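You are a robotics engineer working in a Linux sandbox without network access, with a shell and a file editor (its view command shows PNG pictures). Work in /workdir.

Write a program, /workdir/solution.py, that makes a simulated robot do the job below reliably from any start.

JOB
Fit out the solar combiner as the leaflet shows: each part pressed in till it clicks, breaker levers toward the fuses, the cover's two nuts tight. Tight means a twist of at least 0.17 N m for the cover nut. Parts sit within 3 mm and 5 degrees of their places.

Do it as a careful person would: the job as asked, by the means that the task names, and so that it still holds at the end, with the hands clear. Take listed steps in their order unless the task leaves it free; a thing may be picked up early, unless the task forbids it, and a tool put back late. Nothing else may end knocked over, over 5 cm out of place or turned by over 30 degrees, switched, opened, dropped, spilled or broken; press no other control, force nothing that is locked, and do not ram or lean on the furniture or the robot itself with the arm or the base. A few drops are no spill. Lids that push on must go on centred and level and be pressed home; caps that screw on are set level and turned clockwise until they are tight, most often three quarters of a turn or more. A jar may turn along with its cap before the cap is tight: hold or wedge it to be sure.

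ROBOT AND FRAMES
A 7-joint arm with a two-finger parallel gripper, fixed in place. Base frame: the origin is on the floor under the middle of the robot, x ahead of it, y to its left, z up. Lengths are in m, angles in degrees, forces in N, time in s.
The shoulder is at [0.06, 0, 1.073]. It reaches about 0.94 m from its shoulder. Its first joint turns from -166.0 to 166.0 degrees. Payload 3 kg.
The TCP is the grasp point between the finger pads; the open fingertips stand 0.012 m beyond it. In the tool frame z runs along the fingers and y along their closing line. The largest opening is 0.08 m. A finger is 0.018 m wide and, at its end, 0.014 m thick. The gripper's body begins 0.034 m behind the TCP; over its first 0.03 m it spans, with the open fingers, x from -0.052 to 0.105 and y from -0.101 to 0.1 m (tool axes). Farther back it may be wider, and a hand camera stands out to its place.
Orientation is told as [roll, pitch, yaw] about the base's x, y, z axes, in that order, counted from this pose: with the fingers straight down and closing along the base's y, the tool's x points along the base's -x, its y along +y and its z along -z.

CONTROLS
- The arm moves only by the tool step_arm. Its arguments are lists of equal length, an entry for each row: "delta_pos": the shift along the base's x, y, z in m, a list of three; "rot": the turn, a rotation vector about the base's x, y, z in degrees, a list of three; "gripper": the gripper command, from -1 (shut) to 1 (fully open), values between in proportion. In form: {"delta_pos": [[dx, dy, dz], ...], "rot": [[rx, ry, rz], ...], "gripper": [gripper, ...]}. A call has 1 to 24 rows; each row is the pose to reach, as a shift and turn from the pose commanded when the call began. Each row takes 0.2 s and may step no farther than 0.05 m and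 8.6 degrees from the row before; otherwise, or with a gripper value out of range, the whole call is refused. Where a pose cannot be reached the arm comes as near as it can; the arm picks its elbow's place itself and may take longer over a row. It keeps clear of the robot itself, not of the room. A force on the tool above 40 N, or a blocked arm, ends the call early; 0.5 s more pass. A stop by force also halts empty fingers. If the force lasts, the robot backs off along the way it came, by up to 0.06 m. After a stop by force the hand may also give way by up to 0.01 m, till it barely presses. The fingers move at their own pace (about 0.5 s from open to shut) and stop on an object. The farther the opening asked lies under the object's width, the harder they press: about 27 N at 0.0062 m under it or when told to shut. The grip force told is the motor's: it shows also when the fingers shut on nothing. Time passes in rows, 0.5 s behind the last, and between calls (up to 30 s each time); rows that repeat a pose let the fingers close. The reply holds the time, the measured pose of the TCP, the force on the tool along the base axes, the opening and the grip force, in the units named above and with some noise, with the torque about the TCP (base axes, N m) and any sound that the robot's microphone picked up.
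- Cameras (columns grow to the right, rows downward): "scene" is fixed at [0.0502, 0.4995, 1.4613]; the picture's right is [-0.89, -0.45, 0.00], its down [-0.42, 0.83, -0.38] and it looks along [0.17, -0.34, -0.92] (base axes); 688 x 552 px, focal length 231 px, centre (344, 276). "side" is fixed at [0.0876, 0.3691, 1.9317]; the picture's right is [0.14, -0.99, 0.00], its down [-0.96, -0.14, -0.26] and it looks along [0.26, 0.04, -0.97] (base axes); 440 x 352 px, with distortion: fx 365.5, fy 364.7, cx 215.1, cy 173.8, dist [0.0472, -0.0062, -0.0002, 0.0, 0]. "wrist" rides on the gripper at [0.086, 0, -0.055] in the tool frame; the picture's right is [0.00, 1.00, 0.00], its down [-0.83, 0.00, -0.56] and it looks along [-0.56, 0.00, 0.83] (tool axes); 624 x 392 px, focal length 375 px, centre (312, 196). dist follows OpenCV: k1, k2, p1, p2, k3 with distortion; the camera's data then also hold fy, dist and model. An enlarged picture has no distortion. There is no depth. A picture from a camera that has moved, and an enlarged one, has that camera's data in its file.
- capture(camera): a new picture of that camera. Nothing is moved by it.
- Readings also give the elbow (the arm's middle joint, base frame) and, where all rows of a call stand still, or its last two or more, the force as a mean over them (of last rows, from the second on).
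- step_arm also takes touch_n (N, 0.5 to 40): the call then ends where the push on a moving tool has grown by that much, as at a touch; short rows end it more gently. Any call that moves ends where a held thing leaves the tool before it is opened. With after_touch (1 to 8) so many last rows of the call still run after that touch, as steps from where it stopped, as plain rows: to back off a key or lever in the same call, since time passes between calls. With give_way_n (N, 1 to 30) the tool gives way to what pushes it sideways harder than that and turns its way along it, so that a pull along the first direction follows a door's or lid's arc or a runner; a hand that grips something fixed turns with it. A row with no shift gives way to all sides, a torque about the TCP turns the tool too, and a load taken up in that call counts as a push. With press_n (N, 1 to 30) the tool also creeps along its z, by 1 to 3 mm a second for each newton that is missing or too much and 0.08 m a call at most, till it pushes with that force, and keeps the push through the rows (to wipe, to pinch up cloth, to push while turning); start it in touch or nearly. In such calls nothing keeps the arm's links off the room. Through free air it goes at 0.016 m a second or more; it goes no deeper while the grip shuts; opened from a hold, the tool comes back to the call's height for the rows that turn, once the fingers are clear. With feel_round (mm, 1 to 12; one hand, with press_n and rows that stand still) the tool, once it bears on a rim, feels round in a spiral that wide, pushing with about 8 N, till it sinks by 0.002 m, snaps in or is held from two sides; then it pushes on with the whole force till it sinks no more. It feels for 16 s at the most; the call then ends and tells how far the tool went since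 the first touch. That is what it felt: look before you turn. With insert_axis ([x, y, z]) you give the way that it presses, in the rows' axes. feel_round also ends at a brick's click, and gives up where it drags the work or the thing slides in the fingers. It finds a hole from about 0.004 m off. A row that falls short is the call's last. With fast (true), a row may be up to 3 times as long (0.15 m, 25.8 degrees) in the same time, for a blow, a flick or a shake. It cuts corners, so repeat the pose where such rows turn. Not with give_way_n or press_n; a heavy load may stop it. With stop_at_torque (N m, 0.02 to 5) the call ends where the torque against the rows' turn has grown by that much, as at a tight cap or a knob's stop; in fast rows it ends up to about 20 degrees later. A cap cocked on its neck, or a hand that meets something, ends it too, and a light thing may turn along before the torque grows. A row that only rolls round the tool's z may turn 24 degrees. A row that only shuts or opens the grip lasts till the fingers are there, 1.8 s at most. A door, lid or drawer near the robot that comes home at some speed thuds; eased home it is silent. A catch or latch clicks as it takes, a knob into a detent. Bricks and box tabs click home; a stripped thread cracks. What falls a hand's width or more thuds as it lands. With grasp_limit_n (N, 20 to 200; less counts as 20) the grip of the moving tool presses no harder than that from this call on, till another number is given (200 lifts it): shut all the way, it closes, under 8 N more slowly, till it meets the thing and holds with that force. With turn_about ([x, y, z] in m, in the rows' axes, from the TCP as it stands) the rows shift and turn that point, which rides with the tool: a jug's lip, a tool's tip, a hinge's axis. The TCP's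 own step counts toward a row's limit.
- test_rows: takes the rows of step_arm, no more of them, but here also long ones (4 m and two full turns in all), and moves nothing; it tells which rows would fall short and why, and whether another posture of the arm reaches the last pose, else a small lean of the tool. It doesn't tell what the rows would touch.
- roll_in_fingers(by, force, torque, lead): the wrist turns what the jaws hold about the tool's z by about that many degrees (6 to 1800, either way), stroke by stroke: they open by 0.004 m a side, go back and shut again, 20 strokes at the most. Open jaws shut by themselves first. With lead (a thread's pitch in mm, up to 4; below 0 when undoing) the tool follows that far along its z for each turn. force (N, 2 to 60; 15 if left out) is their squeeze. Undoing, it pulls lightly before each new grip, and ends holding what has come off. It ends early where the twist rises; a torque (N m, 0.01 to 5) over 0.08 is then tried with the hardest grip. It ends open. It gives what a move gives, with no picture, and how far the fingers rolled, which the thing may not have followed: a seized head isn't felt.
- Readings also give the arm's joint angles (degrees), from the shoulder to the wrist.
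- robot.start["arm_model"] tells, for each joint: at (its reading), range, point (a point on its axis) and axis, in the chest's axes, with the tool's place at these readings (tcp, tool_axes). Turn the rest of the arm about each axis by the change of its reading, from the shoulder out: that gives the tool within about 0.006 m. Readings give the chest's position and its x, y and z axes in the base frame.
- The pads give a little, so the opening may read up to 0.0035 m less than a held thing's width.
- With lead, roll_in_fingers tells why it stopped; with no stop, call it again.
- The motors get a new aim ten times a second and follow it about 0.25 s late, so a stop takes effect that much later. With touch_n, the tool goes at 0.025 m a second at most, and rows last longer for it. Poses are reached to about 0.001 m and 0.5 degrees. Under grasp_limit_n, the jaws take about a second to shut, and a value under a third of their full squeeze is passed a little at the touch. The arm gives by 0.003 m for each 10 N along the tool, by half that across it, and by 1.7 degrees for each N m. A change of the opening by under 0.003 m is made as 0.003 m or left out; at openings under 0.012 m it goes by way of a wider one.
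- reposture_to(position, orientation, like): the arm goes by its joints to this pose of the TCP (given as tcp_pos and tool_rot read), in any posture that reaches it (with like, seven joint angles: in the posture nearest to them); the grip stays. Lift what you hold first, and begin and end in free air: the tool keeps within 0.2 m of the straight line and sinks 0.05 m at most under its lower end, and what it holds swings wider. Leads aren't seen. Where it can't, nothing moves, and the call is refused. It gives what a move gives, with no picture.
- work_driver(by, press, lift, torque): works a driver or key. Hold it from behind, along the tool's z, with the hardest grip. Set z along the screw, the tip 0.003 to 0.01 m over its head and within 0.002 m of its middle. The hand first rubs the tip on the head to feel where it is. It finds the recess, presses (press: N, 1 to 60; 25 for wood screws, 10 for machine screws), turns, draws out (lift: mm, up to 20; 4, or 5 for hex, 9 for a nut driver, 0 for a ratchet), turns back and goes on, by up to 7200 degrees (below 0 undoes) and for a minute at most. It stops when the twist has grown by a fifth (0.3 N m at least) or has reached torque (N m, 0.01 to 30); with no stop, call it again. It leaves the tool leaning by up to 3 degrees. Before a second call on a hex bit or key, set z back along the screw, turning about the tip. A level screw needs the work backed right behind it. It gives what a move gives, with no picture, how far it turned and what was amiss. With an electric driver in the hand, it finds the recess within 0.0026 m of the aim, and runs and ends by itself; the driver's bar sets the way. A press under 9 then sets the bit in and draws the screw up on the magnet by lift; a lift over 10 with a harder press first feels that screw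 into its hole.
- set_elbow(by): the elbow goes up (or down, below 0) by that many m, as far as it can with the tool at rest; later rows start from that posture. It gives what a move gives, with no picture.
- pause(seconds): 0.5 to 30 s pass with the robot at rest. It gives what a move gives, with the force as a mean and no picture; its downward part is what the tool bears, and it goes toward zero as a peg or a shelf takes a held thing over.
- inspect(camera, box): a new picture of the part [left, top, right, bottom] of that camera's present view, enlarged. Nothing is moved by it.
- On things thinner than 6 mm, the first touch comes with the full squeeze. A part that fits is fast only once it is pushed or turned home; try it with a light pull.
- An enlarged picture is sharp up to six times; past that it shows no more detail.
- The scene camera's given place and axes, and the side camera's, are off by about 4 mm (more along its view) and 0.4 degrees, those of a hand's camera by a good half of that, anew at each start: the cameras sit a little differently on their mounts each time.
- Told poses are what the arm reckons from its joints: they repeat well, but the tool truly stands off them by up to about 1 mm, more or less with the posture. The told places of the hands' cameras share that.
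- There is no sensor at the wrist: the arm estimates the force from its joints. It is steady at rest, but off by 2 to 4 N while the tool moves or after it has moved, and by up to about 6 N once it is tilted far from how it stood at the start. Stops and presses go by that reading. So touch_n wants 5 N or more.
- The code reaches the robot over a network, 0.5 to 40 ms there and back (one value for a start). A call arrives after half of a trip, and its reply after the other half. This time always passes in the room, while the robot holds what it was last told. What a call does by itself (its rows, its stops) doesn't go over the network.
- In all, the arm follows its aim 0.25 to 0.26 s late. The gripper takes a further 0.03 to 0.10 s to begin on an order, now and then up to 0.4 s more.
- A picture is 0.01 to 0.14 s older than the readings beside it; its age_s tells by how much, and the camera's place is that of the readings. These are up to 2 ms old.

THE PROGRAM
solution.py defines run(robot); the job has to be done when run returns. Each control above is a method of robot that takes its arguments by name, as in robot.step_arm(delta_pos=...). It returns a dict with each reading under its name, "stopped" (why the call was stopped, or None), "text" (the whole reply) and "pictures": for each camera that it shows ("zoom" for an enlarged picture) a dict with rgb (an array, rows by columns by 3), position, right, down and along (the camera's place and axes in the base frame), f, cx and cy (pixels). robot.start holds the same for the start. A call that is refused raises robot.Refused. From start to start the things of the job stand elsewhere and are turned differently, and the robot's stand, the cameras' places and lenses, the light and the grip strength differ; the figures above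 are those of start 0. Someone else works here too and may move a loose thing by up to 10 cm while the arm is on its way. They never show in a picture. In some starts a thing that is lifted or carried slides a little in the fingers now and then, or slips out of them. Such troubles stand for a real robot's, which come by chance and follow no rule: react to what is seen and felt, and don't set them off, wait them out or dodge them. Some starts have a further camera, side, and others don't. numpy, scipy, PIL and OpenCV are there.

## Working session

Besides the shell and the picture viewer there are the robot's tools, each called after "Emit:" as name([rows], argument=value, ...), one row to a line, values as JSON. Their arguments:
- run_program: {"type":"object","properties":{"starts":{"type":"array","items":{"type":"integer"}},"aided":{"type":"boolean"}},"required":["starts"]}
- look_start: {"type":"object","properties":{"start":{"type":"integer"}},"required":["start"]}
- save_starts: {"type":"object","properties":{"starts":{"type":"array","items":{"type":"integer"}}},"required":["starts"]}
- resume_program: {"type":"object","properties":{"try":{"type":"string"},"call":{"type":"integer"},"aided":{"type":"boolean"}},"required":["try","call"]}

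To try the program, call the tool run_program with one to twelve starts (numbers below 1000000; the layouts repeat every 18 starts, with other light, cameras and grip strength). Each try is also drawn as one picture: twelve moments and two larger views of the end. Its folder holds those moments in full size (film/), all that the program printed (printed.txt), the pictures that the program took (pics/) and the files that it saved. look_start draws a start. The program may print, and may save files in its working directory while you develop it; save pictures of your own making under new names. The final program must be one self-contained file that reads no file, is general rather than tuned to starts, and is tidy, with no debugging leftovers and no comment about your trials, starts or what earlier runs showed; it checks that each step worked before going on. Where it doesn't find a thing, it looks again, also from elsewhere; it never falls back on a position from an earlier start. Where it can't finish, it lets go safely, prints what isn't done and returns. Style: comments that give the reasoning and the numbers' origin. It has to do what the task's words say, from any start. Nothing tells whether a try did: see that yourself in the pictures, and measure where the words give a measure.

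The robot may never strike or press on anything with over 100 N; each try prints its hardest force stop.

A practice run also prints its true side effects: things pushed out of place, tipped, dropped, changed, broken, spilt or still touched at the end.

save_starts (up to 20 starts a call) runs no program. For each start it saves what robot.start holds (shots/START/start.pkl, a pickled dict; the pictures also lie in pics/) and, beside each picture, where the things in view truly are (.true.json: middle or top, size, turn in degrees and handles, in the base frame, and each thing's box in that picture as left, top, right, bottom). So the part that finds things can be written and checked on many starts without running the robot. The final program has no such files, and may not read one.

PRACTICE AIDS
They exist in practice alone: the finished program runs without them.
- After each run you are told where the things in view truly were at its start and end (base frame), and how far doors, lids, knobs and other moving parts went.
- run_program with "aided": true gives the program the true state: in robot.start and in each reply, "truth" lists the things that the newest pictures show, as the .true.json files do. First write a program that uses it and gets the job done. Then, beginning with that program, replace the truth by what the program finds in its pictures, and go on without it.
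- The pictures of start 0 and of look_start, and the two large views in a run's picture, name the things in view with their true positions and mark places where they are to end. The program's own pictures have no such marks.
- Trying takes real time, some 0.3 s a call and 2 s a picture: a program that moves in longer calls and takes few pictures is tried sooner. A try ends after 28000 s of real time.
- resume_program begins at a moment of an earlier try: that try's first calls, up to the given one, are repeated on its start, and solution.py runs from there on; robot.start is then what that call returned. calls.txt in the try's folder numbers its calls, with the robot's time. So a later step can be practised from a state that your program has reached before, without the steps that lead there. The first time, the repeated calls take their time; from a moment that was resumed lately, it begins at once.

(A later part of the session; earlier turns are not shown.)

```bash
cd /workdir; cat ts.sh tq.sh tr.sh; cat t9.py; ls runs
```

```text
#!/bin/sh
# ts.sh RUN... : only the unusual lines
for r in "$@"; do echo "--- $r $(tail -1 runs/$r/printed.txt | cut -c1-100)"
sh tr.sh $r ${W:-170} | sed "s/'stops so far: [0-9]*,the hardest at [0-9]* N',\?//" | grep -vE "^box|^hover|^grip [0-9. ]+ \[|^examined|^top|^left|^down.*True|touch_n': (6|7|15|26)|heard: snap|^move [a-z ]* -?[01] -?[01] [0-9]* True" | awk '/^=====/{h=$0;next} {if(h){printf "%s: ",substr(h,7);h=""} print}' | grep -vE "^[0-9]+ (red|green) plug [0-9]+: move|^move (red|green) plug|^[0-9 a-z]*:? ?move comb|comb bar [0-9]+: move|PUSHED [-0-9.]* True"
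done
#!/bin/sh
# tq.sh RUN FROM TO [width]: raw trace between two patterns, compact
sed -n "/$2/,/$3/p" runs/$1/trace.txt | grep -v "capture pic\|inspect pic" | sed "s/ M\[[^]]*\]//; s/, /,/g; s/'stops so far: [0-9]*,the hardest at [0-9]* N',\?//; s/ \[\] / /; s/-0\.0\b/0/g; s/\b0\.0\b/0/g; s/out of reach,approached as far as the arm can/OOR/; s/the force on the tool changed by as much as was asked/TOUCH/; s/; the commanded pose[^]]*//; s/true-est/T/; s/ z[01]\.[0-9]* F/ F/" | cut -c1-${4:-220}
#!/bin/sh
# tr.sh RUN : compact trace
f=runs/$1/trace.txt
sed -n '/=====/,$p' $f | grep -E "^## |stopped|heard|press|feel|roll" | sed "s/ ||.*//; s/, /,/g; s/-0\.0\b/0/g; s/\b0\.0\b/0/g; s/## //; s/; the commanded pose[^\"']*\(row's line,as far along as the tool got\)\?//; s/s line,as far along as the tool got//; s/the force on the tool changed by as much as was asked/TOUCH/; s/it sank and bears again,or is held from two sides/SANK/; s/the tool went since the first touch/went/; s/stopped in row/row/; s/,'feel_round': \([0-9]*\),'insert_axis': \[0,0,-1\]/ feel\1/; s/ M\[[^]]*\]//; s/true-est/T/" | cut -c1-${2:-250}
# offline planning over all layouts with true poses
from t4 import *
import os
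def bench_from_truth(s):
    D=survey(s); box,mount,g=cal[s]
    P=[Picture(p,mount,g,[(fingers(p['width']),toolof(p))]) for p in D['pics']]
    B=Bench(box); B.leaflet=spot_leaflet(P[3:],box)[1]
    T=truth(s)
    F=[t for t in T if 'string' in t['name']]
    for t in T:
        n=NM.get(t['name'],t['name'])
        if n not in KINDS or n=='fuse board': continue
        K=KINDS[n]; rest=K.rests[0][0]; c=np.array(t['centre']); z=TABLE_Z+(.008 if 'string' in t['name'] else 0)
        if 'plug' in n or 'comb' in n:
            best=max(((B.measure(K,K.resting(rest,(*c[:2],z),t['yaw']+d),P[3:]) or (None,0),d) for d in (0,90,180,270)),key=lambda r:r[0][1])
            at=K.resting(rest,(*c[:2],z),t['yaw']+best[1]+(180*FLIP if 'plug' in n else 0))
        else: at=K.resting(rest,(*c[:2],z),t['yaw'])
        B.things.append(Thing(K,at,.8))
    c=np.mean([t['centre'] for t in F],0)+turn('z',F[0]['yaw'])[:3,0]*.025
    B.things.append(Thing(KINDS['fuse board'],pose((*c[:2],TABLE_Z))@turn('z',F[0]['yaw']),.8))
    return B
FLIP=int(sys.argv[1])
for s in map(int,sys.argv[2:]):
    B=bench_from_truth(s); PL=Planner(Chain(start(s)),B); out=[]; t0=time.time()
    for st in STEPS:
        c=[t for t in B.things if t.kind is st.kind]
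        if not c: out.append(st.kind.name+' none'); continue
        th=c[0]; txt=st.kind.name.split()[-1][:4]+':'; t1=time.time()
        for k in range(4):
            mv=PL.next_move(th,st)
            if not mv: txt+='FAIL'; break
            g,goal,last=mv; txt+=f'{"s" if apart(g.grip,g.before)[1]>1 else ""}{round(lean_of(g.tool(th.at)))}>{round(lean_of(g.tool(goal)))},'
            th.at=goal
            if last: break
        if time.time()-t1>8: txt+=f'({time.time()-t1:.0f}s)'
        if os.environ.get('V'): print(txt,flush=True)
        B.things.remove(th); th.at=B.box@st.seats[0]; B.fitted.append(th)
        if not txt.endswith(':0>0,'): out.append(txt)
    print(s,f'{time.time()-t0:.0f}s',' '.join(out),flush=True)
002_start8
003_start2
004_start8
005_start17
006_start12
007_start0
007_start1
007_start2
007_start3
007_start4
007_start5
007_start6
007_start7
007_start8
008_start10
008_start11
008_start12
008_start13
008_start14
008_start15
008_start16
008_start17
008_start9
009_start0
010_start0
010_start2
011_start0
011_start3
012_start0
012_start4
012_start6
013_start0
014_start6
015_start0
015_start4
015_start9
016_start1
016_start10
016_start11
016_start13
016_start16
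016_start2
016_start3
016_start5
016_start7
016_start8
017_start0
017_start1
017_start10
017_start11
017_start12
017_start13
017_start2
017_start3
017_start5
017_start6
017_start7
017_start8
```

Emit:
run_program(starts=[2,3,4,5,8,9,11,12,14,15,16,17], aided=true)

```text
start 2: the program ran to its end; ended at 1043 s after 478 calls; force stops 0; side effects: none; picture: runs/018_start2/film.png
truly, at the start (base frame, m): clear cover middle [0.776, 0.247, 0.787], turned 54.0 degrees; blue string fuse middle [0.067, 0.618, 0.755], turned -43.0 degrees; yellow string fuse middle [0.097, 0.591, 0.755], turned -43.0 degrees; yellow string fuse middle [0.155, 0.536, 0.755], turned -43.0 degrees; blue string fuse middle [0.126, 0.564, 0.755], turned -43.0 degrees; fuse guard middle [0.223, 0.688, 0.766], turned 9.0 degrees; red surge plug middle [0.332, 0.605, 0.749], turned -54.0 degrees; circuit breaker middle [0.497, 0.25, 0.777], turned -77.0 degrees; green surge plug middle [0.417, 0.661, 0.749], turned -25.0 degrees; circuit breaker middle [0.509, 0.172, 0.777], turned -42.0 degrees; red surge plug middle [0.549, 0.521, 0.749], turned -168.0 degrees; circuit breaker middle [0.576, 0.1, 0.777], turned -57.0 degrees; comb bar middle [0.206, 0.415, 0.746], turned -147.0 degrees; cover nut middle [0.334, 0.27, 0.752], turned -36.0 degrees; cover nut middle [0.137, 0.453, 0.752], turned -150.0 degrees; fuse board middle [0.13, 0.559, 0.749], turned -43.0 degrees
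truly, at the end (base frame, m): clear cover middle [0.428, 0.435, 0.814], turned 135.0 degrees; blue string fuse middle [0.425, 0.365, 0.767], turned -45.0 degrees; yellow string fuse middle [0.379, 0.409, 0.767], turned -45.0 degrees; yellow string fuse middle [0.403, 0.387, 0.767], turned -45.0 degrees; blue string fuse middle [0.357, 0.432, 0.767], turned -45.0 degrees; fuse guard middle [0.391, 0.398, 0.772], turned -45.0 degrees; red surge plug middle [0.41, 0.51, 0.783], turned -45.0 degrees; circuit breaker middle [0.488, 0.431, 0.793], turned -45.0 degrees; green surge plug middle [0.425, 0.495, 0.783], turned 135.0 degrees; circuit breaker middle [0.503, 0.416, 0.793], turned -45.0 degrees; red surge plug middle [0.439, 0.48, 0.783], turned -45.0 degrees; circuit breaker middle [0.473, 0.446, 0.793], turned -45.0 degrees; comb bar middle [0.51, 0.453, 0.813], turned -45.0 degrees; cover nut middle [0.501, 0.362, 0.852], turned 41.0 degrees; cover nut middle [0.355, 0.508, 0.852], turned 137.0 degrees; leaflet middle [0.659, 0.64, 0.873], turned -42.0 degrees
done 676

start 3: the program ran to its end; ended at 1095 s after 554 calls; force stops 0; side effects: none; picture: runs/018_start3/film.png
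truly, at the start (base frame, m): clear cover middle [0.763, 0.25, 0.787], turned -33.0 degrees; blue string fuse middle [0.051, 0.639, 0.755], turned -32.0 degrees; yellow string fuse middle [0.085, 0.618, 0.755], turned -32.0 degrees; yellow string fuse middle [0.152, 0.575, 0.755], turned -32.0 degrees; blue string fuse middle [0.119, 0.597, 0.755], turned -32.0 degrees; fuse guard middle [0.256, 0.633, 0.766], turned 126.0 degrees; red surge plug middle [0.197, 0.431, 0.749], turned -110.0 degrees; circuit breaker middle [0.45, 0.204, 0.777], turned -52.0 degrees; green surge plug middle [0.487, 0.629, 0.749], turned 1.0 degrees; circuit breaker middle [0.489, 0.183, 0.777], turned -46.0 degrees; red surge plug middle [0.381, 0.615, 0.749], turned 114.0 degrees; circuit breaker middle [0.573, 0.077, 0.777], turned -38.0 degrees; comb bar middle [0.333, 0.328, 0.746], turned 4.0 degrees; cover nut middle [0.108, 0.477, 0.752], turned -88.0 degrees; cover nut middle [0.498, 0.53, 0.752], turned 17.0 degrees; fuse board middle [0.124, 0.593, 0.749], turned -32.0 degrees
truly, at the end (base frame, m): clear cover middle [0.428, 0.435, 0.814], turned 135.0 degrees; yellow string fuse middle [0.403, 0.387, 0.767], turned 135.0 degrees; yellow string fuse middle [0.38, 0.41, 0.767], turned -45.0 degrees; blue string fuse middle [0.425, 0.364, 0.767], turned -45.0 degrees; fuse guard middle [0.391, 0.398, 0.772], turned -45.0 degrees; red surge plug middle [0.439, 0.48, 0.783], turned -45.0 degrees; circuit breaker middle [0.503, 0.416, 0.793], turned -44.0 degrees; green surge plug middle [0.425, 0.495, 0.783], turned -45.0 degrees; circuit breaker middle [0.488, 0.431, 0.793], turned -45.0 degrees; red surge plug middle [0.409, 0.51, 0.783], turned -45.0 degrees; circuit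 breaker middle [0.473, 0.446, 0.793], turned -44.0 degrees; comb bar middle [0.51, 0.453, 0.813], turned -44.0 degrees; cover nut middle [0.355, 0.508, 0.852], turned -129.0 degrees; cover nut middle [0.498, 0.53, 0.752], turned 17.0 degrees; leaflet middle [0.657, 0.675, 0.873], turned -46.0 degrees; fuse board middle [0.121, 0.596, 0.749], turned -32.0 degrees
END 14 Trouble('the cover nut cannot be reached')

start 4: the program ran to its end; ended at 1209 s after 552 calls; force stops 0; side effects: none; picture: runs/018_start4/film.png
truly, at the start (base frame, m): clear cover middle [0.84, -0.273, 0.787], turned 179.0 degrees; blue string fuse middle [0.59, 0.458, 0.755], turned -91.0 degrees; yellow string fuse middle [0.589, 0.418, 0.755], turned -91.0 degrees; yellow string fuse middle [0.589, 0.338, 0.755], turned -91.0 degrees; blue string fuse middle [0.589, 0.378, 0.755], turned -91.0 degrees; fuse guard middle [0.852, 0.408, 0.766], turned -170.0 degrees; red surge plug middle [0.883, 0.266, 0.749], turned -140.0 degrees; circuit breaker middle [0.603, -0.109, 0.777], turned -74.0 degrees; green surge plug middle [0.62, 0.537, 0.749], turned -173.0 degrees; circuit breaker middle [0.594, -0.185, 0.777], turned -92.0 degrees; red surge plug middle [0.545, 0.058, 0.749], turned -140.0 degrees; circuit breaker middle [0.583, -0.294, 0.777], turned -118.0 degrees; comb bar middle [0.512, 0.22, 0.746], turned 95.0 degrees; cover nut middle [0.525, 0.341, 0.752], turned -7.0 degrees; cover nut middle [0.662, 0.43, 0.752], turned 24.0 degrees
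truly, at the end (base frame, m): clear cover middle [0.711, 0.106, 0.814], turned -90.0 degrees; blue string fuse middle [0.659, 0.153, 0.767], turned -90.0 degrees; yellow string fuse middle [0.658, 0.089, 0.767], turned -90.0 degrees; yellow string fuse middle [0.658, 0.121, 0.767], turned 90.0 degrees; blue string fuse middle [0.659, 0.057, 0.767], turned -90.0 degrees; fuse guard middle [0.658, 0.105, 0.772], turned 90.0 degrees; red surge plug middle [0.75, 0.128, 0.783], turned 90.0 degrees; circuit breaker middle [0.75, 0.081, 0.793], turned -90.0 degrees; green surge plug middle [0.75, 0.15, 0.783], turned 90.0 degrees; circuit breaker middle [0.75, 0.06, 0.793], turned -90.0 degrees; red surge plug middle [0.75, 0.172, 0.783], turned 90.0 degrees; circuit breaker middle [0.75, 0.038, 0.793], turned -90.0 degrees; comb bar middle [0.781, 0.06, 0.813], turned 90.0 degrees; cover nut middle [0.71, 0.208, 0.852], turned -65.0 degrees; cover nut middle [0.71, 0.002, 0.852], turned 57.0 degrees; leaflet middle [1.047, 0.088, 0.873], turned -88.0 degrees
done 894

start 5: the program ran to its end; ended at 1174 s after 547 calls; force stops 0; side effects: none; picture: runs/018_start5/film.png
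truly, at the start (base frame, m): clear cover middle [0.701, -0.367, 0.787], turned 85.0 degrees; blue string fuse middle [0.504, 0.379, 0.755], turned -99.0 degrees; yellow string fuse middle [0.498, 0.339, 0.755], turned -99.0 degrees; yellow string fuse middle [0.486, 0.26, 0.755], turned -99.0 degrees; blue string fuse middle [0.492, 0.3, 0.755], turned -99.0 degrees; fuse guard middle [0.742, 0.366, 0.766], turned 20.0 degrees; red surge plug middle [0.659, 0.17, 0.749], turned -80.0 degrees; circuit breaker middle [0.455, -0.201, 0.777], turned -62.0 degrees; green surge plug middle [0.711, 0.258, 0.749], turned -37.0 degrees; circuit breaker middle [0.51, -0.28, 0.777], turned -73.0 degrees; red surge plug middle [0.726, 0.059, 0.749], turned 60.0 degrees; circuit breaker middle [0.412, -0.341, 0.777], turned -85.0 degrees; comb bar middle [0.386, 0.202, 0.746], turned -66.0 degrees; cover nut middle [0.619, 0.234, 0.752], turned 28.0 degrees; cover nut middle [0.601, 0.436, 0.752], turned -123.0 degrees; fuse board middle [0.491, 0.294, 0.749], turned -99.0 degrees
truly, at the end (base frame, m): clear cover middle [0.56, 0.005, 0.814], turned -90.0 degrees; blue string fuse middle [0.509, 0.053, 0.767], turned -90.0 degrees; yellow string fuse middle [0.509, -0.011, 0.767], turned -90.0 degrees; yellow string fuse middle [0.509, 0.021, 0.767], turned 90.0 degrees; blue string fuse middle [0.508, -0.043, 0.767], turned -90.0 degrees; fuse guard middle [0.508, 0.005, 0.772], turned -90.0 degrees; red surge plug middle [0.6, 0.029, 0.783], turned 89.0 degrees; circuit breaker middle [0.6, -0.062, 0.793], turned -90.0 degrees; green surge plug middle [0.6, 0.05, 0.783], turned 90.0 degrees; circuit breaker middle [0.6, -0.041, 0.793], turned -90.0 degrees; red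 surge plug middle [0.6, 0.072, 0.783], turned 90.0 degrees; circuit breaker middle [0.6, -0.019, 0.793], turned -90.0 degrees; comb bar middle [0.631, -0.04, 0.813], turned -87.0 degrees; cover nut middle [0.56, -0.098, 0.852], turned -180.0 degrees; cover nut middle [0.56, 0.108, 0.852], turned -150.0 degrees; leaflet middle [0.886, 0.071, 0.873], turned -90.0 degrees
done 910

start 8: the program ran to its end; ended at 954 s after 483 calls; force stops 1, the hardest at 40 N; side effects: none; picture: runs/018_start8/film.png
truly, at the start (base frame, m): clear cover middle [0.644, 0.236, 0.787], turned -31.0 degrees; blue string fuse middle [0.008, 0.592, 0.755], turned -44.0 degrees; yellow string fuse middle [0.037, 0.564, 0.755], turned -44.0 degrees; yellow string fuse middle [0.094, 0.508, 0.755], turned -44.0 degrees; blue string fuse middle [0.065, 0.536, 0.755], turned -44.0 degrees; fuse guard middle [0.092, 0.821, 0.766], turned 111.0 degrees; red surge plug middle [0.245, 0.759, 0.749], turned 71.0 degrees; circuit breaker middle [0.402, 0.173, 0.777], turned -57.0 degrees; green surge plug middle [-0.069, 0.709, 0.749], turned -5.0 degrees; circuit breaker middle [0.485, 0.122, 0.777], turned -41.0 degrees; red surge plug middle [0.406, 0.595, 0.749], turned -64.0 degrees; circuit breaker middle [0.524, 0.059, 0.777], turned -49.0 degrees; comb bar middle [0.192, 0.665, 0.746], turned -106.0 degrees; cover nut middle [0.285, 0.639, 0.752], turned -5.0 degrees; cover nut middle [0.076, 0.707, 0.752], turned -36.0 degrees; leaflet middle [0.528, 0.686, 0.873], turned -46.0 degrees
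truly, at the end (base frame, m): clear cover middle [0.357, 0.435, 0.814], turned 135.0 degrees; blue string fuse middle [0.354, 0.364, 0.767], turned 135.0 degrees; yellow string fuse middle [0.309, 0.41, 0.767], turned 135.0 degrees; yellow string fuse middle [0.332, 0.387, 0.767], turned 135.0 degrees; blue string fuse middle [0.287, 0.433, 0.767], turned 135.0 degrees; fuse guard middle [0.32, 0.398, 0.772], turned 135.0 degrees; red surge plug middle [0.368, 0.48, 0.783], turned -45.0 degrees; circuit breaker middle [0.433, 0.416, 0.793], turned -45.0 degrees; green surge plug middle [0.354, 0.495, 0.783], turned -45.0 degrees; circuit breaker middle [0.418, 0.431, 0.793], turned -45.0 degrees; red surge plug middle [0.338, 0.511, 0.783], turned -45.0 degrees; circuit breaker middle [0.402, 0.446, 0.793], turned -45.0 degrees; comb bar middle [0.439, 0.453, 0.813], turned -46.0 degrees; cover nut middle [0.284, 0.508, 0.852], turned -169.0 degrees; cover nut middle [0.076, 0.707, 0.752], turned -36.0 degrees; fuse board middle [0.069, 0.531, 0.749], turned -45.0 degrees
END 13 Trouble('the hand stopped 28 mm and 0 degrees short')

start 9: the program ran to its end; ended at 1230 s after 543 calls; force stops 0; side effects: none; picture: runs/018_start9/film.png
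truly, at the start (base frame, m): clear cover middle [0.672, -0.192, 0.787], turned -96.0 degrees; blue string fuse middle [0.532, 0.51, 0.755], turned -93.0 degrees; yellow string fuse middle [0.53, 0.47, 0.755], turned -93.0 degrees; yellow string fuse middle [0.526, 0.39, 0.755], turned -93.0 degrees; blue string fuse middle [0.528, 0.43, 0.755], turned -93.0 degrees; fuse guard middle [0.767, 0.315, 0.766], turned 93.0 degrees; red surge plug middle [0.44, 0.515, 0.749], turned 177.0 degrees; circuit breaker middle [0.454, -0.054, 0.777], turned -121.0 degrees; green surge plug middle [0.62, 0.485, 0.749], turned -108.0 degrees; circuit breaker middle [0.458, -0.119, 0.777], turned -98.0 degrees; red surge plug middle [0.618, 0.298, 0.749], turned -8.0 degrees; circuit breaker middle [0.479, -0.166, 0.777], turned -83.0 degrees; comb bar middle [0.468, 0.104, 0.746], turned 60.0 degrees; cover nut middle [0.449, 0.205, 0.752], turned 40.0 degrees; cover nut middle [0.754, 0.46, 0.752], turned 137.0 degrees; fuse board middle [0.528, 0.424, 0.749], turned -93.0 degrees
truly, at the end (base frame, m): clear cover middle [0.611, 0.106, 0.814], turned 90.0 degrees; blue string fuse middle [0.559, 0.057, 0.767], turned 90.0 degrees; yellow string fuse middle [0.558, 0.089, 0.767], turned 90.0 degrees; yellow string fuse middle [0.558, 0.121, 0.767], turned 90.0 degrees; blue string fuse middle [0.559, 0.153, 0.767], turned -90.0 degrees; fuse guard middle [0.558, 0.105, 0.772], turned 90.0 degrees; red surge plug middle [0.65, 0.171, 0.783], turned 90.0 degrees; circuit breaker middle [0.65, 0.081, 0.793], turned -90.0 degrees; green surge plug middle [0.65, 0.15, 0.783], turned 90.0 degrees; circuit breaker middle [0.65, 0.059, 0.793], turned -90.0 degrees; red surge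 plug middle [0.65, 0.129, 0.783], turned 90.0 degrees; circuit breaker middle [0.65, 0.038, 0.793], turned -90.0 degrees; comb bar middle [0.681, 0.06, 0.813], turned -90.0 degrees; cover nut middle [0.61, 0.208, 0.852], turned 163.0 degrees; cover nut middle [0.61, 0.002, 0.852], turned -109.0 degrees; leaflet middle [0.932, 0.05, 0.873], turned -91.0 degrees
done 884

start 11: the program ran to its end; ended at 1094 s after 508 calls; force stops 0; side effects: none; picture: runs/018_start11/film.png
truly, at the start (base frame, m): clear cover middle [0.676, -0.212, 0.787], turned 77.0 degrees; blue string fuse middle [0.549, 0.483, 0.755], turned -87.0 degrees; yellow string fuse middle [0.551, 0.443, 0.755], turned -87.0 degrees; yellow string fuse middle [0.556, 0.364, 0.755], turned -87.0 degrees; blue string fuse middle [0.553, 0.403, 0.755], turned -87.0 degrees; fuse guard middle [0.799, 0.414, 0.766], turned -133.0 degrees; red surge plug middle [0.458, 0.532, 0.749], turned 139.0 degrees; circuit breaker middle [0.452, -0.072, 0.777], turned -90.0 degrees; green surge plug middle [0.644, 0.584, 0.749], turned -102.0 degrees; circuit breaker middle [0.472, -0.189, 0.777], turned -89.0 degrees; red surge plug middle [0.665, 0.329, 0.749], turned -179.0 degrees; circuit breaker middle [0.479, -0.234, 0.777], turned -83.0 degrees; comb bar middle [0.749, 0.279, 0.746], turned 11.0 degrees; cover nut middle [0.451, 0.459, 0.752], turned 170.0 degrees; cover nut middle [0.481, 0.402, 0.752], turned -77.0 degrees; fuse board middle [0.554, 0.397, 0.749], turned -87.0 degrees
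truly, at the end (base frame, m): clear cover middle [0.61, 0.105, 0.814], turned 90.0 degrees; blue string fuse middle [0.559, 0.057, 0.767], turned -90.0 degrees; yellow string fuse middle [0.559, 0.121, 0.767], turned -90.0 degrees; yellow string fuse middle [0.559, 0.089, 0.767], turned -90.0 degrees; blue string fuse middle [0.559, 0.153, 0.767], turned -90.0 degrees; fuse guard middle [0.558, 0.105, 0.772], turned 90.0 degrees; red surge plug middle [0.65, 0.172, 0.783], turned -90.0 degrees; circuit breaker middle [0.65, 0.06, 0.793], turned -90.0 degrees; green surge plug middle [0.65, 0.15, 0.783], turned -90.0 degrees; circuit breaker middle [0.65, 0.038, 0.793], turned -90.0 degrees; red surge plug middle [0.65, 0.129, 0.783], turned 90.0 degrees; circuit breaker middle [0.65, 0.081, 0.793], turned -90.0 degrees; comb bar middle [0.681, 0.06, 0.813], turned -90.0 degrees; cover nut middle [0.61, 0.002, 0.852], turned -63.0 degrees; cover nut middle [0.61, 0.208, 0.852], turned -106.0 degrees; leaflet middle [0.919, 0.101, 0.873], turned -91.0 degrees
done 676

start 12: the program ran to its end; ended at 1071 s after 509 calls; force stops 0; side effects: none; picture: runs/018_start12/film.png
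truly, at the start (base frame, m): clear cover middle [0.593, 0.437, 0.787], turned 49.0 degrees; blue string fuse middle [0.02, 0.772, 0.755], turned -45.0 degrees; yellow string fuse middle [0.049, 0.743, 0.755], turned -45.0 degrees; yellow string fuse middle [0.105, 0.687, 0.755], turned -45.0 degrees; blue string fuse middle [0.077, 0.715, 0.755], turned -45.0 degrees; fuse guard middle [0.198, 0.852, 0.766], turned 141.0 degrees; red surge plug middle [0.259, 0.752, 0.749], turned -136.0 degrees; circuit breaker middle [0.355, 0.371, 0.777], turned -57.0 degrees; green surge plug middle [-0.007, 0.681, 0.749], turned -135.0 degrees; circuit breaker middle [0.398, 0.338, 0.777], turned -27.0 degrees; red surge plug middle [-0.081, 0.731, 0.749], turned -135.0 degrees; circuit breaker middle [0.519, 0.249, 0.777], turned -46.0 degrees; comb bar middle [0.193, 0.448, 0.746], turned -87.0 degrees; cover nut middle [0.098, 0.806, 0.752], turned 141.0 degrees; cover nut middle [0.405, 0.749, 0.752], turned 131.0 degrees
truly, at the end (base frame, m): clear cover middle [0.357, 0.576, 0.814], turned 135.0 degrees; blue string fuse middle [0.287, 0.574, 0.767], turned -45.0 degrees; yellow string fuse middle [0.331, 0.528, 0.767], turned -45.0 degrees; yellow string fuse middle [0.309, 0.551, 0.767], turned -45.0 degrees; blue string fuse middle [0.354, 0.505, 0.767], turned -45.0 degrees; fuse guard middle [0.32, 0.54, 0.772], turned 135.0 degrees; red surge plug middle [0.338, 0.652, 0.783], turned -45.0 degrees; circuit breaker middle [0.433, 0.557, 0.793], turned -45.0 degrees; green surge plug middle [0.354, 0.636, 0.783], turned 135.0 degrees; circuit breaker middle [0.418, 0.572, 0.793], turned -45.0 degrees; red surge plug middle [0.369, 0.621, 0.783], turned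 -45.0 degrees; circuit breaker middle [0.402, 0.588, 0.793], turned -45.0 degrees; comb bar middle [0.439, 0.594, 0.813], turned 135.0 degrees; cover nut middle [0.284, 0.649, 0.852], turned -143.0 degrees; cover nut middle [0.43, 0.503, 0.852], turned 151.0 degrees; leaflet middle [0.622, 0.8, 0.873], turned -45.0 degrees
done 768

start 14: the program ran to its end; ended at 1047 s after 487 calls; force stops 0; side effects: none; picture: runs/018_start14/film.png
truly, at the start (base frame, m): clear cover middle [0.758, 0.295, 0.787], turned -113.0 degrees; blue string fuse middle [0.013, 0.624, 0.755], turned -43.0 degrees; yellow string fuse middle [0.042, 0.597, 0.755], turned -43.0 degrees; yellow string fuse middle [0.101, 0.542, 0.755], turned -43.0 degrees; blue string fuse middle [0.071, 0.569, 0.755], turned -43.0 degrees; fuse guard middle [0.194, 0.646, 0.766], turned -66.0 degrees; red surge plug middle [0.372, 0.633, 0.749], turned 29.0 degrees; circuit breaker middle [0.439, 0.212, 0.777], turned -63.0 degrees; green surge plug middle [0.224, 0.825, 0.749], turned 80.0 degrees; circuit breaker middle [0.523, 0.184, 0.777], turned -19.0 degrees; red surge plug middle [0.025, 0.528, 0.749], turned 83.0 degrees; circuit breaker middle [0.527, 0.093, 0.777], turned -36.0 degrees; comb bar middle [0.056, 0.724, 0.746], turned 148.0 degrees; cover nut middle [0.533, 0.319, 0.752], turned -80.0 degrees; cover nut middle [-0.05, 0.78, 0.752], turned -131.0 degrees; fuse board middle [0.076, 0.565, 0.749], turned -43.0 degrees
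truly, at the end (base frame, m): clear cover middle [0.357, 0.436, 0.814], turned -45.0 degrees; blue string fuse middle [0.287, 0.432, 0.767], turned 135.0 degrees; yellow string fuse middle [0.309, 0.409, 0.767], turned 135.0 degrees; yellow string fuse middle [0.332, 0.387, 0.767], turned 135.0 degrees; blue string fuse middle [0.355, 0.365, 0.767], turned -45.0 degrees; fuse guard middle [0.32, 0.398, 0.772], turned -45.0 degrees; red surge plug middle [0.338, 0.51, 0.783], turned 135.0 degrees; circuit breaker middle [0.433, 0.416, 0.793], turned -45.0 degrees; green surge plug middle [0.353, 0.495, 0.783], turned 135.0 degrees; circuit breaker middle [0.418, 0.431, 0.793], turned -45.0 degrees; red surge plug middle [0.368, 0.48, 0.783], turned 135.0 degrees; circuit breaker middle [0.402, 0.446, 0.793], turned -45.0 degrees; comb bar middle [0.439, 0.453, 0.813], turned -45.0 degrees; cover nut middle [0.43, 0.362, 0.852], turned -92.0 degrees; cover nut middle [0.284, 0.508, 0.852], turned 6.0 degrees; leaflet middle [0.564, 0.677, 0.873], turned -44.0 degrees
done 635

start 15: the program ran to its end; ended at 1371 s after 608 calls; force stops 0; side effects: none; picture: runs/018_start15/film.png
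truly, at the start (base frame, m): clear cover middle [0.696, 0.301, 0.787], turned 145.0 degrees; blue string fuse middle [0.033, 0.782, 0.755], turned -59.0 degrees; yellow string fuse middle [0.054, 0.748, 0.755], turned -59.0 degrees; yellow string fuse middle [0.096, 0.68, 0.755], turned -59.0 degrees; blue string fuse middle [0.075, 0.714, 0.755], turned -59.0 degrees; fuse guard middle [0.265, 0.85, 0.766], turned -151.0 degrees; red surge plug middle [0.105, 0.511, 0.749], turned 108.0 degrees; circuit breaker middle [0.373, 0.287, 0.777], turned -44.0 degrees; green surge plug middle [0.293, 0.701, 0.749], turned -117.0 degrees; circuit breaker middle [0.415, 0.243, 0.777], turned -11.0 degrees; red surge plug middle [0.206, 0.735, 0.749], turned -143.0 degrees; circuit breaker middle [0.491, 0.157, 0.777], turned -75.0 degrees; comb bar middle [0.271, 0.363, 0.746], turned 153.0 degrees; cover nut middle [0.446, 0.625, 0.752], turned -46.0 degrees; cover nut middle [0.225, 0.425, 0.752], turned -139.0 degrees; fuse board middle [0.078, 0.709, 0.749], turned -59.0 degrees
truly, at the end (base frame, m): clear cover middle [0.357, 0.506, 0.814], turned 135.0 degrees; blue string fuse middle [0.355, 0.435, 0.767], turned 135.0 degrees; yellow string fuse middle [0.332, 0.458, 0.767], turned -45.0 degrees; yellow string fuse middle [0.309, 0.481, 0.767], turned -45.0 degrees; blue string fuse middle [0.287, 0.503, 0.767], turned -45.0 degrees; fuse guard middle [0.32, 0.469, 0.772], turned 135.0 degrees; red surge plug middle [0.369, 0.551, 0.783], turned 135.0 degrees; circuit breaker middle [0.418, 0.502, 0.793], turned -45.0 degrees; green surge plug middle [0.354, 0.565, 0.783], turned 135.0 degrees; circuit breaker middle [0.433, 0.486, 0.793], turned -45.0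 degrees; red surge plug middle [0.338, 0.581, 0.783], turned -45.0 degrees; circuit breaker middle [0.402, 0.517, 0.793], turned -45.0 degrees; comb bar middle [0.439, 0.524, 0.813], turned 135.0 degrees; cover nut middle [0.43, 0.433, 0.852], turned -150.0 degrees; cover nut middle [0.284, 0.578, 0.852], turned -57.0 degrees; leaflet middle [0.572, 0.745, 0.873], turned -40.0 degrees
done 951

start 16: the program ran to its end; ended at 808 s after 389 calls; force stops 0; side effects: comb breaker1 is still touched; picture: runs/018_start16/film.png
truly, at the start (base frame, m): clear cover middle [0.244, -0.649, 0.787], turned -127.0 degrees; blue string fuse middle [0.655, -0.011, 0.755], turned -137.0 degrees; yellow string fuse middle [0.626, -0.038, 0.755], turned -137.0 degrees; yellow string fuse middle [0.567, -0.092, 0.755], turned -137.0 degrees; blue string fuse middle [0.596, -0.065, 0.755], turned -137.0 degrees; fuse guard middle [0.741, -0.281, 0.766], turned 148.0 degrees; red surge plug middle [0.371, -0.2, 0.749], turned 160.0 degrees; circuit breaker middle [0.193, -0.409, 0.777], turned -153.0 degrees; green surge plug middle [0.804, -0.163, 0.749], turned -113.0 degrees; circuit breaker middle [0.157, -0.466, 0.777], turned -117.0 degrees; red surge plug middle [0.536, -0.008, 0.749], turned -52.0 degrees; circuit breaker middle [0.094, -0.534, 0.777], turned -143.0 degrees; comb bar middle [0.47, -0.082, 0.746], turned 153.0 degrees; cover nut middle [0.457, -0.161, 0.752], turned 116.0 degrees; cover nut middle [0.666, -0.399, 0.752], turned -177.0 degrees
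truly, at the end (base frame, m): clear cover middle [0.243, -0.651, 0.787], turned -126.0 degrees; blue string fuse middle [0.655, -0.011, 0.755], turned -137.0 degrees; yellow string fuse middle [0.626, -0.038, 0.755], turned -137.0 degrees; yellow string fuse middle [0.567, -0.092, 0.755], turned -137.0 degrees; blue string fuse middle [0.596, -0.065, 0.755], turned -137.0 degrees; fuse guard middle [0.741, -0.281, 0.766], turned 148.0 degrees; red surge plug middle [0.48, -0.369, 0.783], turned -135.0 degrees; circuit breaker middle [0.431, -0.418, 0.793], turned -135.0 degrees; green surge plug middle [0.495, -0.354, 0.783], turned 45.0 degrees; circuit breaker middle [0.306, -0.499, 0.749], turned 113.0 degrees; red surge plug middle [0.51, -0.338, 0.783], turned 44.0 degrees; circuit breaker middle [0.446, -0.402, 0.793], turned -135.0 degrees; comb bar middle [0.47, -0.082, 0.746], turned 153.0 degrees; cover nut middle [0.605, -0.214, 0.752], turned -84.0 degrees; cover nut middle [0.646, -0.151, 0.752], turned -97.0 degrees; leaflet middle [0.61, -0.673, 0.873], turned -134.0 degrees
END 5 Trouble('the fingers met something on the way to the breaker')

start 17: the program ran to its end; ended at 972 s after 498 calls; force stops 0; side effects: none; picture: runs/018_start17/film.png
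truly, at the start (base frame, m): clear cover middle [0.73, 0.143, 0.787], turned 133.0 degrees; blue string fuse middle [0.189, 0.642, 0.755], turned -73.0 degrees; yellow string fuse middle [0.201, 0.604, 0.755], turned -73.0 degrees; yellow string fuse middle [0.224, 0.527, 0.755], turned -73.0 degrees; blue string fuse middle [0.212, 0.566, 0.755], turned -73.0 degrees; fuse guard middle [0.353, 0.7, 0.766], turned 156.0 degrees; red surge plug middle [0.094, 0.765, 0.749], turned 58.0 degrees; circuit breaker middle [0.495, 0.103, 0.777], turned -42.0 degrees; green surge plug middle [0.068, 0.719, 0.749], turned 139.0 degrees; circuit breaker middle [0.499, 0.193, 0.777], turned -51.0 degrees; red surge plug middle [0.103, 0.463, 0.749], turned 63.0 degrees; circuit breaker middle [0.59, 0.03, 0.777], turned -79.0 degrees; comb bar middle [0.423, 0.556, 0.746], turned -72.0 degrees; cover nut middle [0.263, 0.291, 0.752], turned -84.0 degrees; cover nut middle [0.278, 0.405, 0.752], turned 123.0 degrees; leaflet middle [0.673, 0.57, 0.873], turned -57.0 degrees
truly, at the end (base frame, m): clear cover middle [0.428, 0.364, 0.814], turned 135.0 degrees; blue string fuse middle [0.358, 0.362, 0.767], turned 135.0 degrees; yellow string fuse middle [0.379, 0.338, 0.767], turned 135.0 degrees; yellow string fuse middle [0.403, 0.316, 0.767], turned -45.0 degrees; blue string fuse middle [0.425, 0.294, 0.767], turned -45.0 degrees; fuse guard middle [0.391, 0.327, 0.772], turned 135.0 degrees; red surge plug middle [0.439, 0.409, 0.783], turned 135.0 degrees; circuit breaker middle [0.488, 0.36, 0.793], turned -45.0 degrees; green surge plug middle [0.424, 0.424, 0.783], turned 135.0 degrees; circuit breaker middle [0.503, 0.345, 0.793], turned -45.0 degrees; red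 surge plug middle [0.409, 0.44, 0.783], turned -45.0 degrees; circuit breaker middle [0.473, 0.375, 0.793], turned -45.0 degrees; comb bar middle [0.51, 0.382, 0.813], turned -44.0 degrees; cover nut middle [0.355, 0.437, 0.852], turned 23.0 degrees; cover nut middle [0.278, 0.405, 0.752], turned 123.0 degrees; fuse board middle [0.214, 0.559, 0.749], turned -73.0 degrees
END 14 Trouble('the cover nut cannot be reached')
```

```bash
cd /workdir; sh ts.sh 018_start3 018_start8 018_start17 | grep -v "two views"
```

```text
--- 018_start3 END 14 Trouble('the cover nut cannot be reached')
5 breaker 442: down [-0.2,0.1,7.0][0.3,0,-0.1] False
[230] t424.7  (5,[0,0,0]) {'press_n': 30,'feel_round': 2.5,'insert_axis': [0,0,-1]} z0.8184 F[0.4,-2.1,6.6] w0.0447 g35.0 ['went: [-0.0013,-0.0012,0]']
FELT [0.4,-0.4,0.7][0.8,-0.6,0.2] False
down [0,0.1,5.7][-0.3,-0.2,-0.4] False
12 clear cover 634: down [0.3,0.3,0.5][0,-0.1,0.2] False
13 cover nut 653: down [-0.2,-0.2,5.3][0.1,0,0] False
[451] t814.7 roll_in_fingers  {'by': 1080,'force': 15,'torque': 0.24,'lead': 1.0} z0.8638 F[1.1,0.7,-0.6] w0.0339 g0.2 ['fingers rolled: 1080.0','strokes: 7']
[452] t874.2 roll_in_fingers  {'by': 1080,'force': 15,'torque': 0.24,'lead': 1.0} z0.8628 F[1.4,2.2,-1.4] w0.0328 g0.0 ['fingers rolled: 960.0','strokes: 6']
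[453] t896.9 roll_in_fingers  {'by': 1080,'force': 15,'torque': 0.24,'lead': 1.0} z0.8626 F[1.8,1.7,0.3] w0.033 g0.1 ['fingers rolled: 135.0','strokes: 3','stopped: the t
[454] t907.8 roll_in_fingers  {'by': 1080,'force': 15,'torque': 0.24,'lead': 1.0} z0.8627 F[2.5,1.5,-0.9] w0.033 g0.1 ['fingers rolled: 2.0','strokes: 2','stopped: the tw
14 cover nut 710: NOPLAN cover nut
NOPLAN cover nut
TROUBLE the cover nut cannot be reached
NOPLAN cover nut
NOPLAN cover nut
NOPLAN cover nut
TROUBLE the cover nut cannot be reached
NOPLAN cover nut
NOPLAN cover nut
NOPLAN cover nut
NOPLAN cover nut
TROUBLE the cover nut cannot be reached
NOPLAN cover nut
TROUBLE the cover nut cannot be reached
NOPLAN cover nut
TROUBLE the cover nut cannot be reached
NOPLAN cover nut
TROUBLE the cover nut cannot be reached
NOPLAN cover nut
TROUBLE the cover nut cannot be reached
NOPLAN cover nut
NOPLAN cover nut
NOPLAN cover nut
NOPLAN cover nut
TROUBLE the cover nut cannot be reached
END Traceback (most recent call last):
--- 018_start8 END 13 Trouble('the hand stopped 28 mm and 0 degrees short')
down [-0.1,0.7,5.4][0,0.1,-0.4] False
down [-0.1,-0.1,2.7][0.5,0.2,-0.2] False
FELT [-0.1,0.1,-0.9][-0.9,0.3,0] True
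9 yellow fuse 473: move yellow fuse 0 0 51 False from [-237.0,-136.0,15.0]
[326] t532.2  (1,[0,0,0])  z0.7635 F[-1.6,-2.0,0.3] w0.05 g44.9 ['row 1: the force on the tool passed its limit at 40 N (the reading
TROUBLE row 1: the force on the tool passed its limit at 40 N (the readings are from after the stop)
10 blue fuse 513: down [0.1,0.1,2.6][0.4,0.4,0.1] False
FELT [-0.2,-0.9,-0.9][-1.9,-0.1,-0.2] True
11 fuse guard 531: move fuse guard -21 -20 49 True from [-460.0,85.0,26.0]
12 clear cover 549: down [0.4,-0.2,0.2][0,0,0] False
down [0.2,0,5.0][0,0.2,0.3] False
[446] t769.3 roll_in_fingers  {'by': 1080,'force': 15,'torque': 0.24,'lead': 1.0} z0.8631 F[-1.2,-1.4,1.5] w0.0339 g0.0 ['fingers ro
[447] t829.5 roll_in_fingers  {'by': 1080,'force': 15,'torque': 0.24,'lead': 1.0} z0.8612 F[-1.4,-1.0,1.5] w0.0329 g0.2 ['fingers ro
[448] t852.0 roll_in_fingers  {'by': 1080,'force': 15,'torque': 0.24,'lead': 1.0} z0.8607 F[-1.5,-1.5,2.2] w0.0329 g0.2 ['fingers ro
[449] t899.3 roll_in_fingers  {'by': 1080,'force': 15,'torque': 0.24,'lead': 1.0} z0.8627 F[-0.2,1.1,0.5] w0.0209 g16.6 ['fingers ro
[450] t914.0 roll_in_fingers  {'by': 1080,'force': 15,'torque': 0.24,'lead': 1.0} z0.8627 F[0.3,0.9,0.5] w0.0209 g17.5 ['fingers rol
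[451] t928.7 roll_in_fingers  {'by': 1080,'force': 15,'torque': 0.24,'lead': 1.0} z0.8627 F[-1.6,0.1,1.0] w0.0209 g17.6 ['fingers ro
TROUBLE the hand stopped 24 mm and 0 degrees short
TROUBLE the hand stopped 28 mm and 0 degrees short
TROUBLE the hand stopped 28 mm and 0 degrees short
TROUBLE the hand stopped 28 mm and 0 degrees short
TROUBLE the hand stopped 28 mm and 0 degrees short
TROUBLE the hand stopped 28 mm and 0 degrees short
TROUBLE the hand stopped 28 mm and 0 degrees short
TROUBLE the hand stopped 28 mm and 0 degrees short
END Traceback (most recent call last):
    raise Trouble(f'the hand stopped {distance / MM:.0f} mm and {angle:.0f} degrees short')
<run_path>.Trouble: the hand stopped 28 mm and 0 degrees short
--- 018_start17 END 14 Trouble('the cover nut cannot be reached')
down [0.2,-0.2,5.8][0.2,0,0.2] False
down [0.2,-0.1,2.3][0.3,-0.2,-0.2] False
[289] t494.0  (5,[0,0,0]) {'press_n': 30,'feel_round': 2.5,'insert_axis': [0,0,-1]} z0.7779 F[0,-0.6,2.9] w0.0128 g43.7 ['went: [-0.0001,-0.0003,-0.0001]','row 5: SANK']
FELT [0.2,-0.5,2.1][-0.1,0.6,-0.3] False
down [-0.1,0.4,2.6][0.1,0,-0.1] False
FELT [-0.2,-0.7,-1.2][-1.8,-0.1,-0.1] True
down [-0.2,0.3,0.6][-0.1,0,0] False
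13 cover nut 672: NOPLAN cover nut
down [0.9,0.1,4.7][-0.1,0.1,0.4] False
[443] t760.7 roll_in_fingers  {'by': 1080,'force': 15,'torque': 0.24,'lead': 1.0} z0.8633 F[1.8,0.1,0.3] w0.033 g0.1 ['fingers rolled: 1080.0','strokes: 7']
[444] t821.8 roll_in_fingers  {'by': 1080,'force': 15,'torque': 0.24,'lead': 1.0} z0.8611 F[0.8,-0.1,0.9] w0.033 g0.0 ['fingers rolled: 970.0','strokes: 6']
[445] t844.7 roll_in_fingers  {'by': 1080,'force': 15,'torque': 0.24,'lead': 1.0} z0.8607 F[1.2,-1.1,-0.2] w0.033 g0.1 ['fingers rolled: 135.0','strokes: 3','stopped: the
[446] t875.8 roll_in_fingers  {'by': 1080,'force': 15,'torque': 0.24,'lead': 1.0} z0.8608 F[0.8,0.5,0.9] w0.033 g0.1 ['fingers rolled: 95.0','strokes: 5','stopped: the tw
14 cover nut 731: NOPLAN cover nut
TROUBLE the cover nut cannot be reached
NOPLAN cover nut
TROUBLE the cover nut cannot be reached
NOPLAN cover nut
TROUBLE the cover nut cannot be reached
NOPLAN cover nut
TROUBLE the cover nut cannot be reached
NOPLAN cover nut
TROUBLE the cover nut cannot be reached
NOPLAN cover nut
TROUBLE the cover nut cannot be reached
NOPLAN cover nut
TROUBLE the cover nut cannot be reached
NOPLAN cover nut
TROUBLE the cover nut cannot be reached
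END Traceback (most recent call last):
```

```bash
cd /workdir && sh ts.sh 018_start16 | grep -v "two views"
```

```text
--- 018_start16 END 5 Trouble('the fingers met something on the way to the breaker')
3 breaker 363: [167] t302.6  (14,[352.4,131.0,28.4])  z0.9011 F[-0.4,1.7,-0.2] w0.0 g0.0 ['row 5: the held thing left the tool']
TROUBLE the part slipped out of the fingers
LOST at [306.0,-65.0,100.0]
[185] t340.1  (14,[288.9,63.2,28.9])  z0.9319 F[0.3,2.2,0.2] w0.0 g24.1 ['row 9: the held thing left the tool']
TROUBLE the part slipped out of the fingers
LOST at [96.0,13.0,130.0]
HUNT breaker (0.69,'[149.3,-2.3,11.3][2.0,92.5,0.3]','T [2.7,-0.8,-1.0] z 0.749 tilt 90')
move breaker 18 20 45 False from [188.0,-3.0,9.0]
[198] t387.7  (16,[-7.9,-10.1,-74.4]) {'touch_n': 8} z0.7726 F[-0.4,2.0,2.9] w0.0708 g0.1 ["row 15: TOUCH"]
TROUBLE the fingers met something on the way to the breaker
NOPLAN breaker
4 breaker 566: move breaker 20 20 45 False from [188.0,-2.0,9.0]
[229] t450.3  (15,[-7.4,-10.9,-73.6]) {'touch_n': 8} z0.7729 F[0.8,1.1,1.7] w0.0709 g0.0 ["row 14: TOUCH"]
TROUBLE the fingers met something on the way to the breaker
NOPLAN breaker
5 breaker 647: NOPLAN breaker
NOPLAN clear cover
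move cover nut 0 0 22 False from [-155.0,-122.0,12.0]
move breaker 14 15 45 False from [189.0,-1.0,10.0]
[284] t562.9  (16,[-5.9,-7.9,-74.7]) {'touch_n': 8} z0.7723 F[1.4,1.3,0.6] w0.0709 g0.2 ["row 15: TOUCH"]
TROUBLE the fingers met something on the way to the breaker
move breaker 14 15 45 False from [189.0,0,9.0]
[294] t587.4  (15,[-5.4,-8.5,-74.0]) {'touch_n': 8} z0.7723 F[1.0,2.7,4.1] w0.0709 g0.1 ["row 14: TOUCH"]
TROUBLE the fingers met something on the way to the breaker
move breaker 15 15 45 False from [189.0,1.0,9.0]
[303] t607.0  (15,[-5.7,-8.2,-74.1]) {'touch_n': 8} z0.7721 F[0.4,1.4,0.3] w0.0709 g0.1 ["row 14: TOUCH"]
TROUBLE the fingers met something on the way to the breaker
move breaker 14 15 45 False from [190.0,4.0,8.0]
[312] t628.0  (15,[-6.0,-6.0,-73.8]) {'touch_n': 8} z0.7721 F[0.9,0.8,1.1] w0.0709 g0.0 ["row 14: TOUCH"]
TROUBLE the fingers met something on the way to the breaker
move breaker 15 15 45 False from [189.0,4.0,9.0]
[323] t656.4  (16,[-6.0,-8.4,-74.8]) {'touch_n': 8} z0.7722 F[-0.2,3.3,3.7] w0.0707 g0.1 ["row 15: TOUCH"]
TROUBLE the fingers met something on the way to the breaker
NOPLAN breaker
NOPLAN clear cover
move cover nut 0 0 22 False from [-133.0,194.0,11.0]
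move breaker 14 15 45 False from [190.0,7.0,9.0]
[354] t726.2  (15,[-5.8,-8.6,-74.0]) {'touch_n': 8} z0.7723 F[0.3,2.3,1.0] w0.0704 g0.1 ["row 14: TOUCH"]
TROUBLE the fingers met something on the way to the breaker
NOPLAN breaker
NOPLAN clear cover
TROUBLE the breaker cannot be reached
move breaker 19 20 45 False from [192.0,10.0,8.0]
[389] t808.0  (15,[-7.0,-9.4,-73.3]) {'touch_n': 8} z0.7727 F[0,0.1,0.4] w0.0704 g0.0 ["row 14: TOUCH"]
TROUBLE the fingers met something on the way to the breaker
END Traceback (most recent call last):
```

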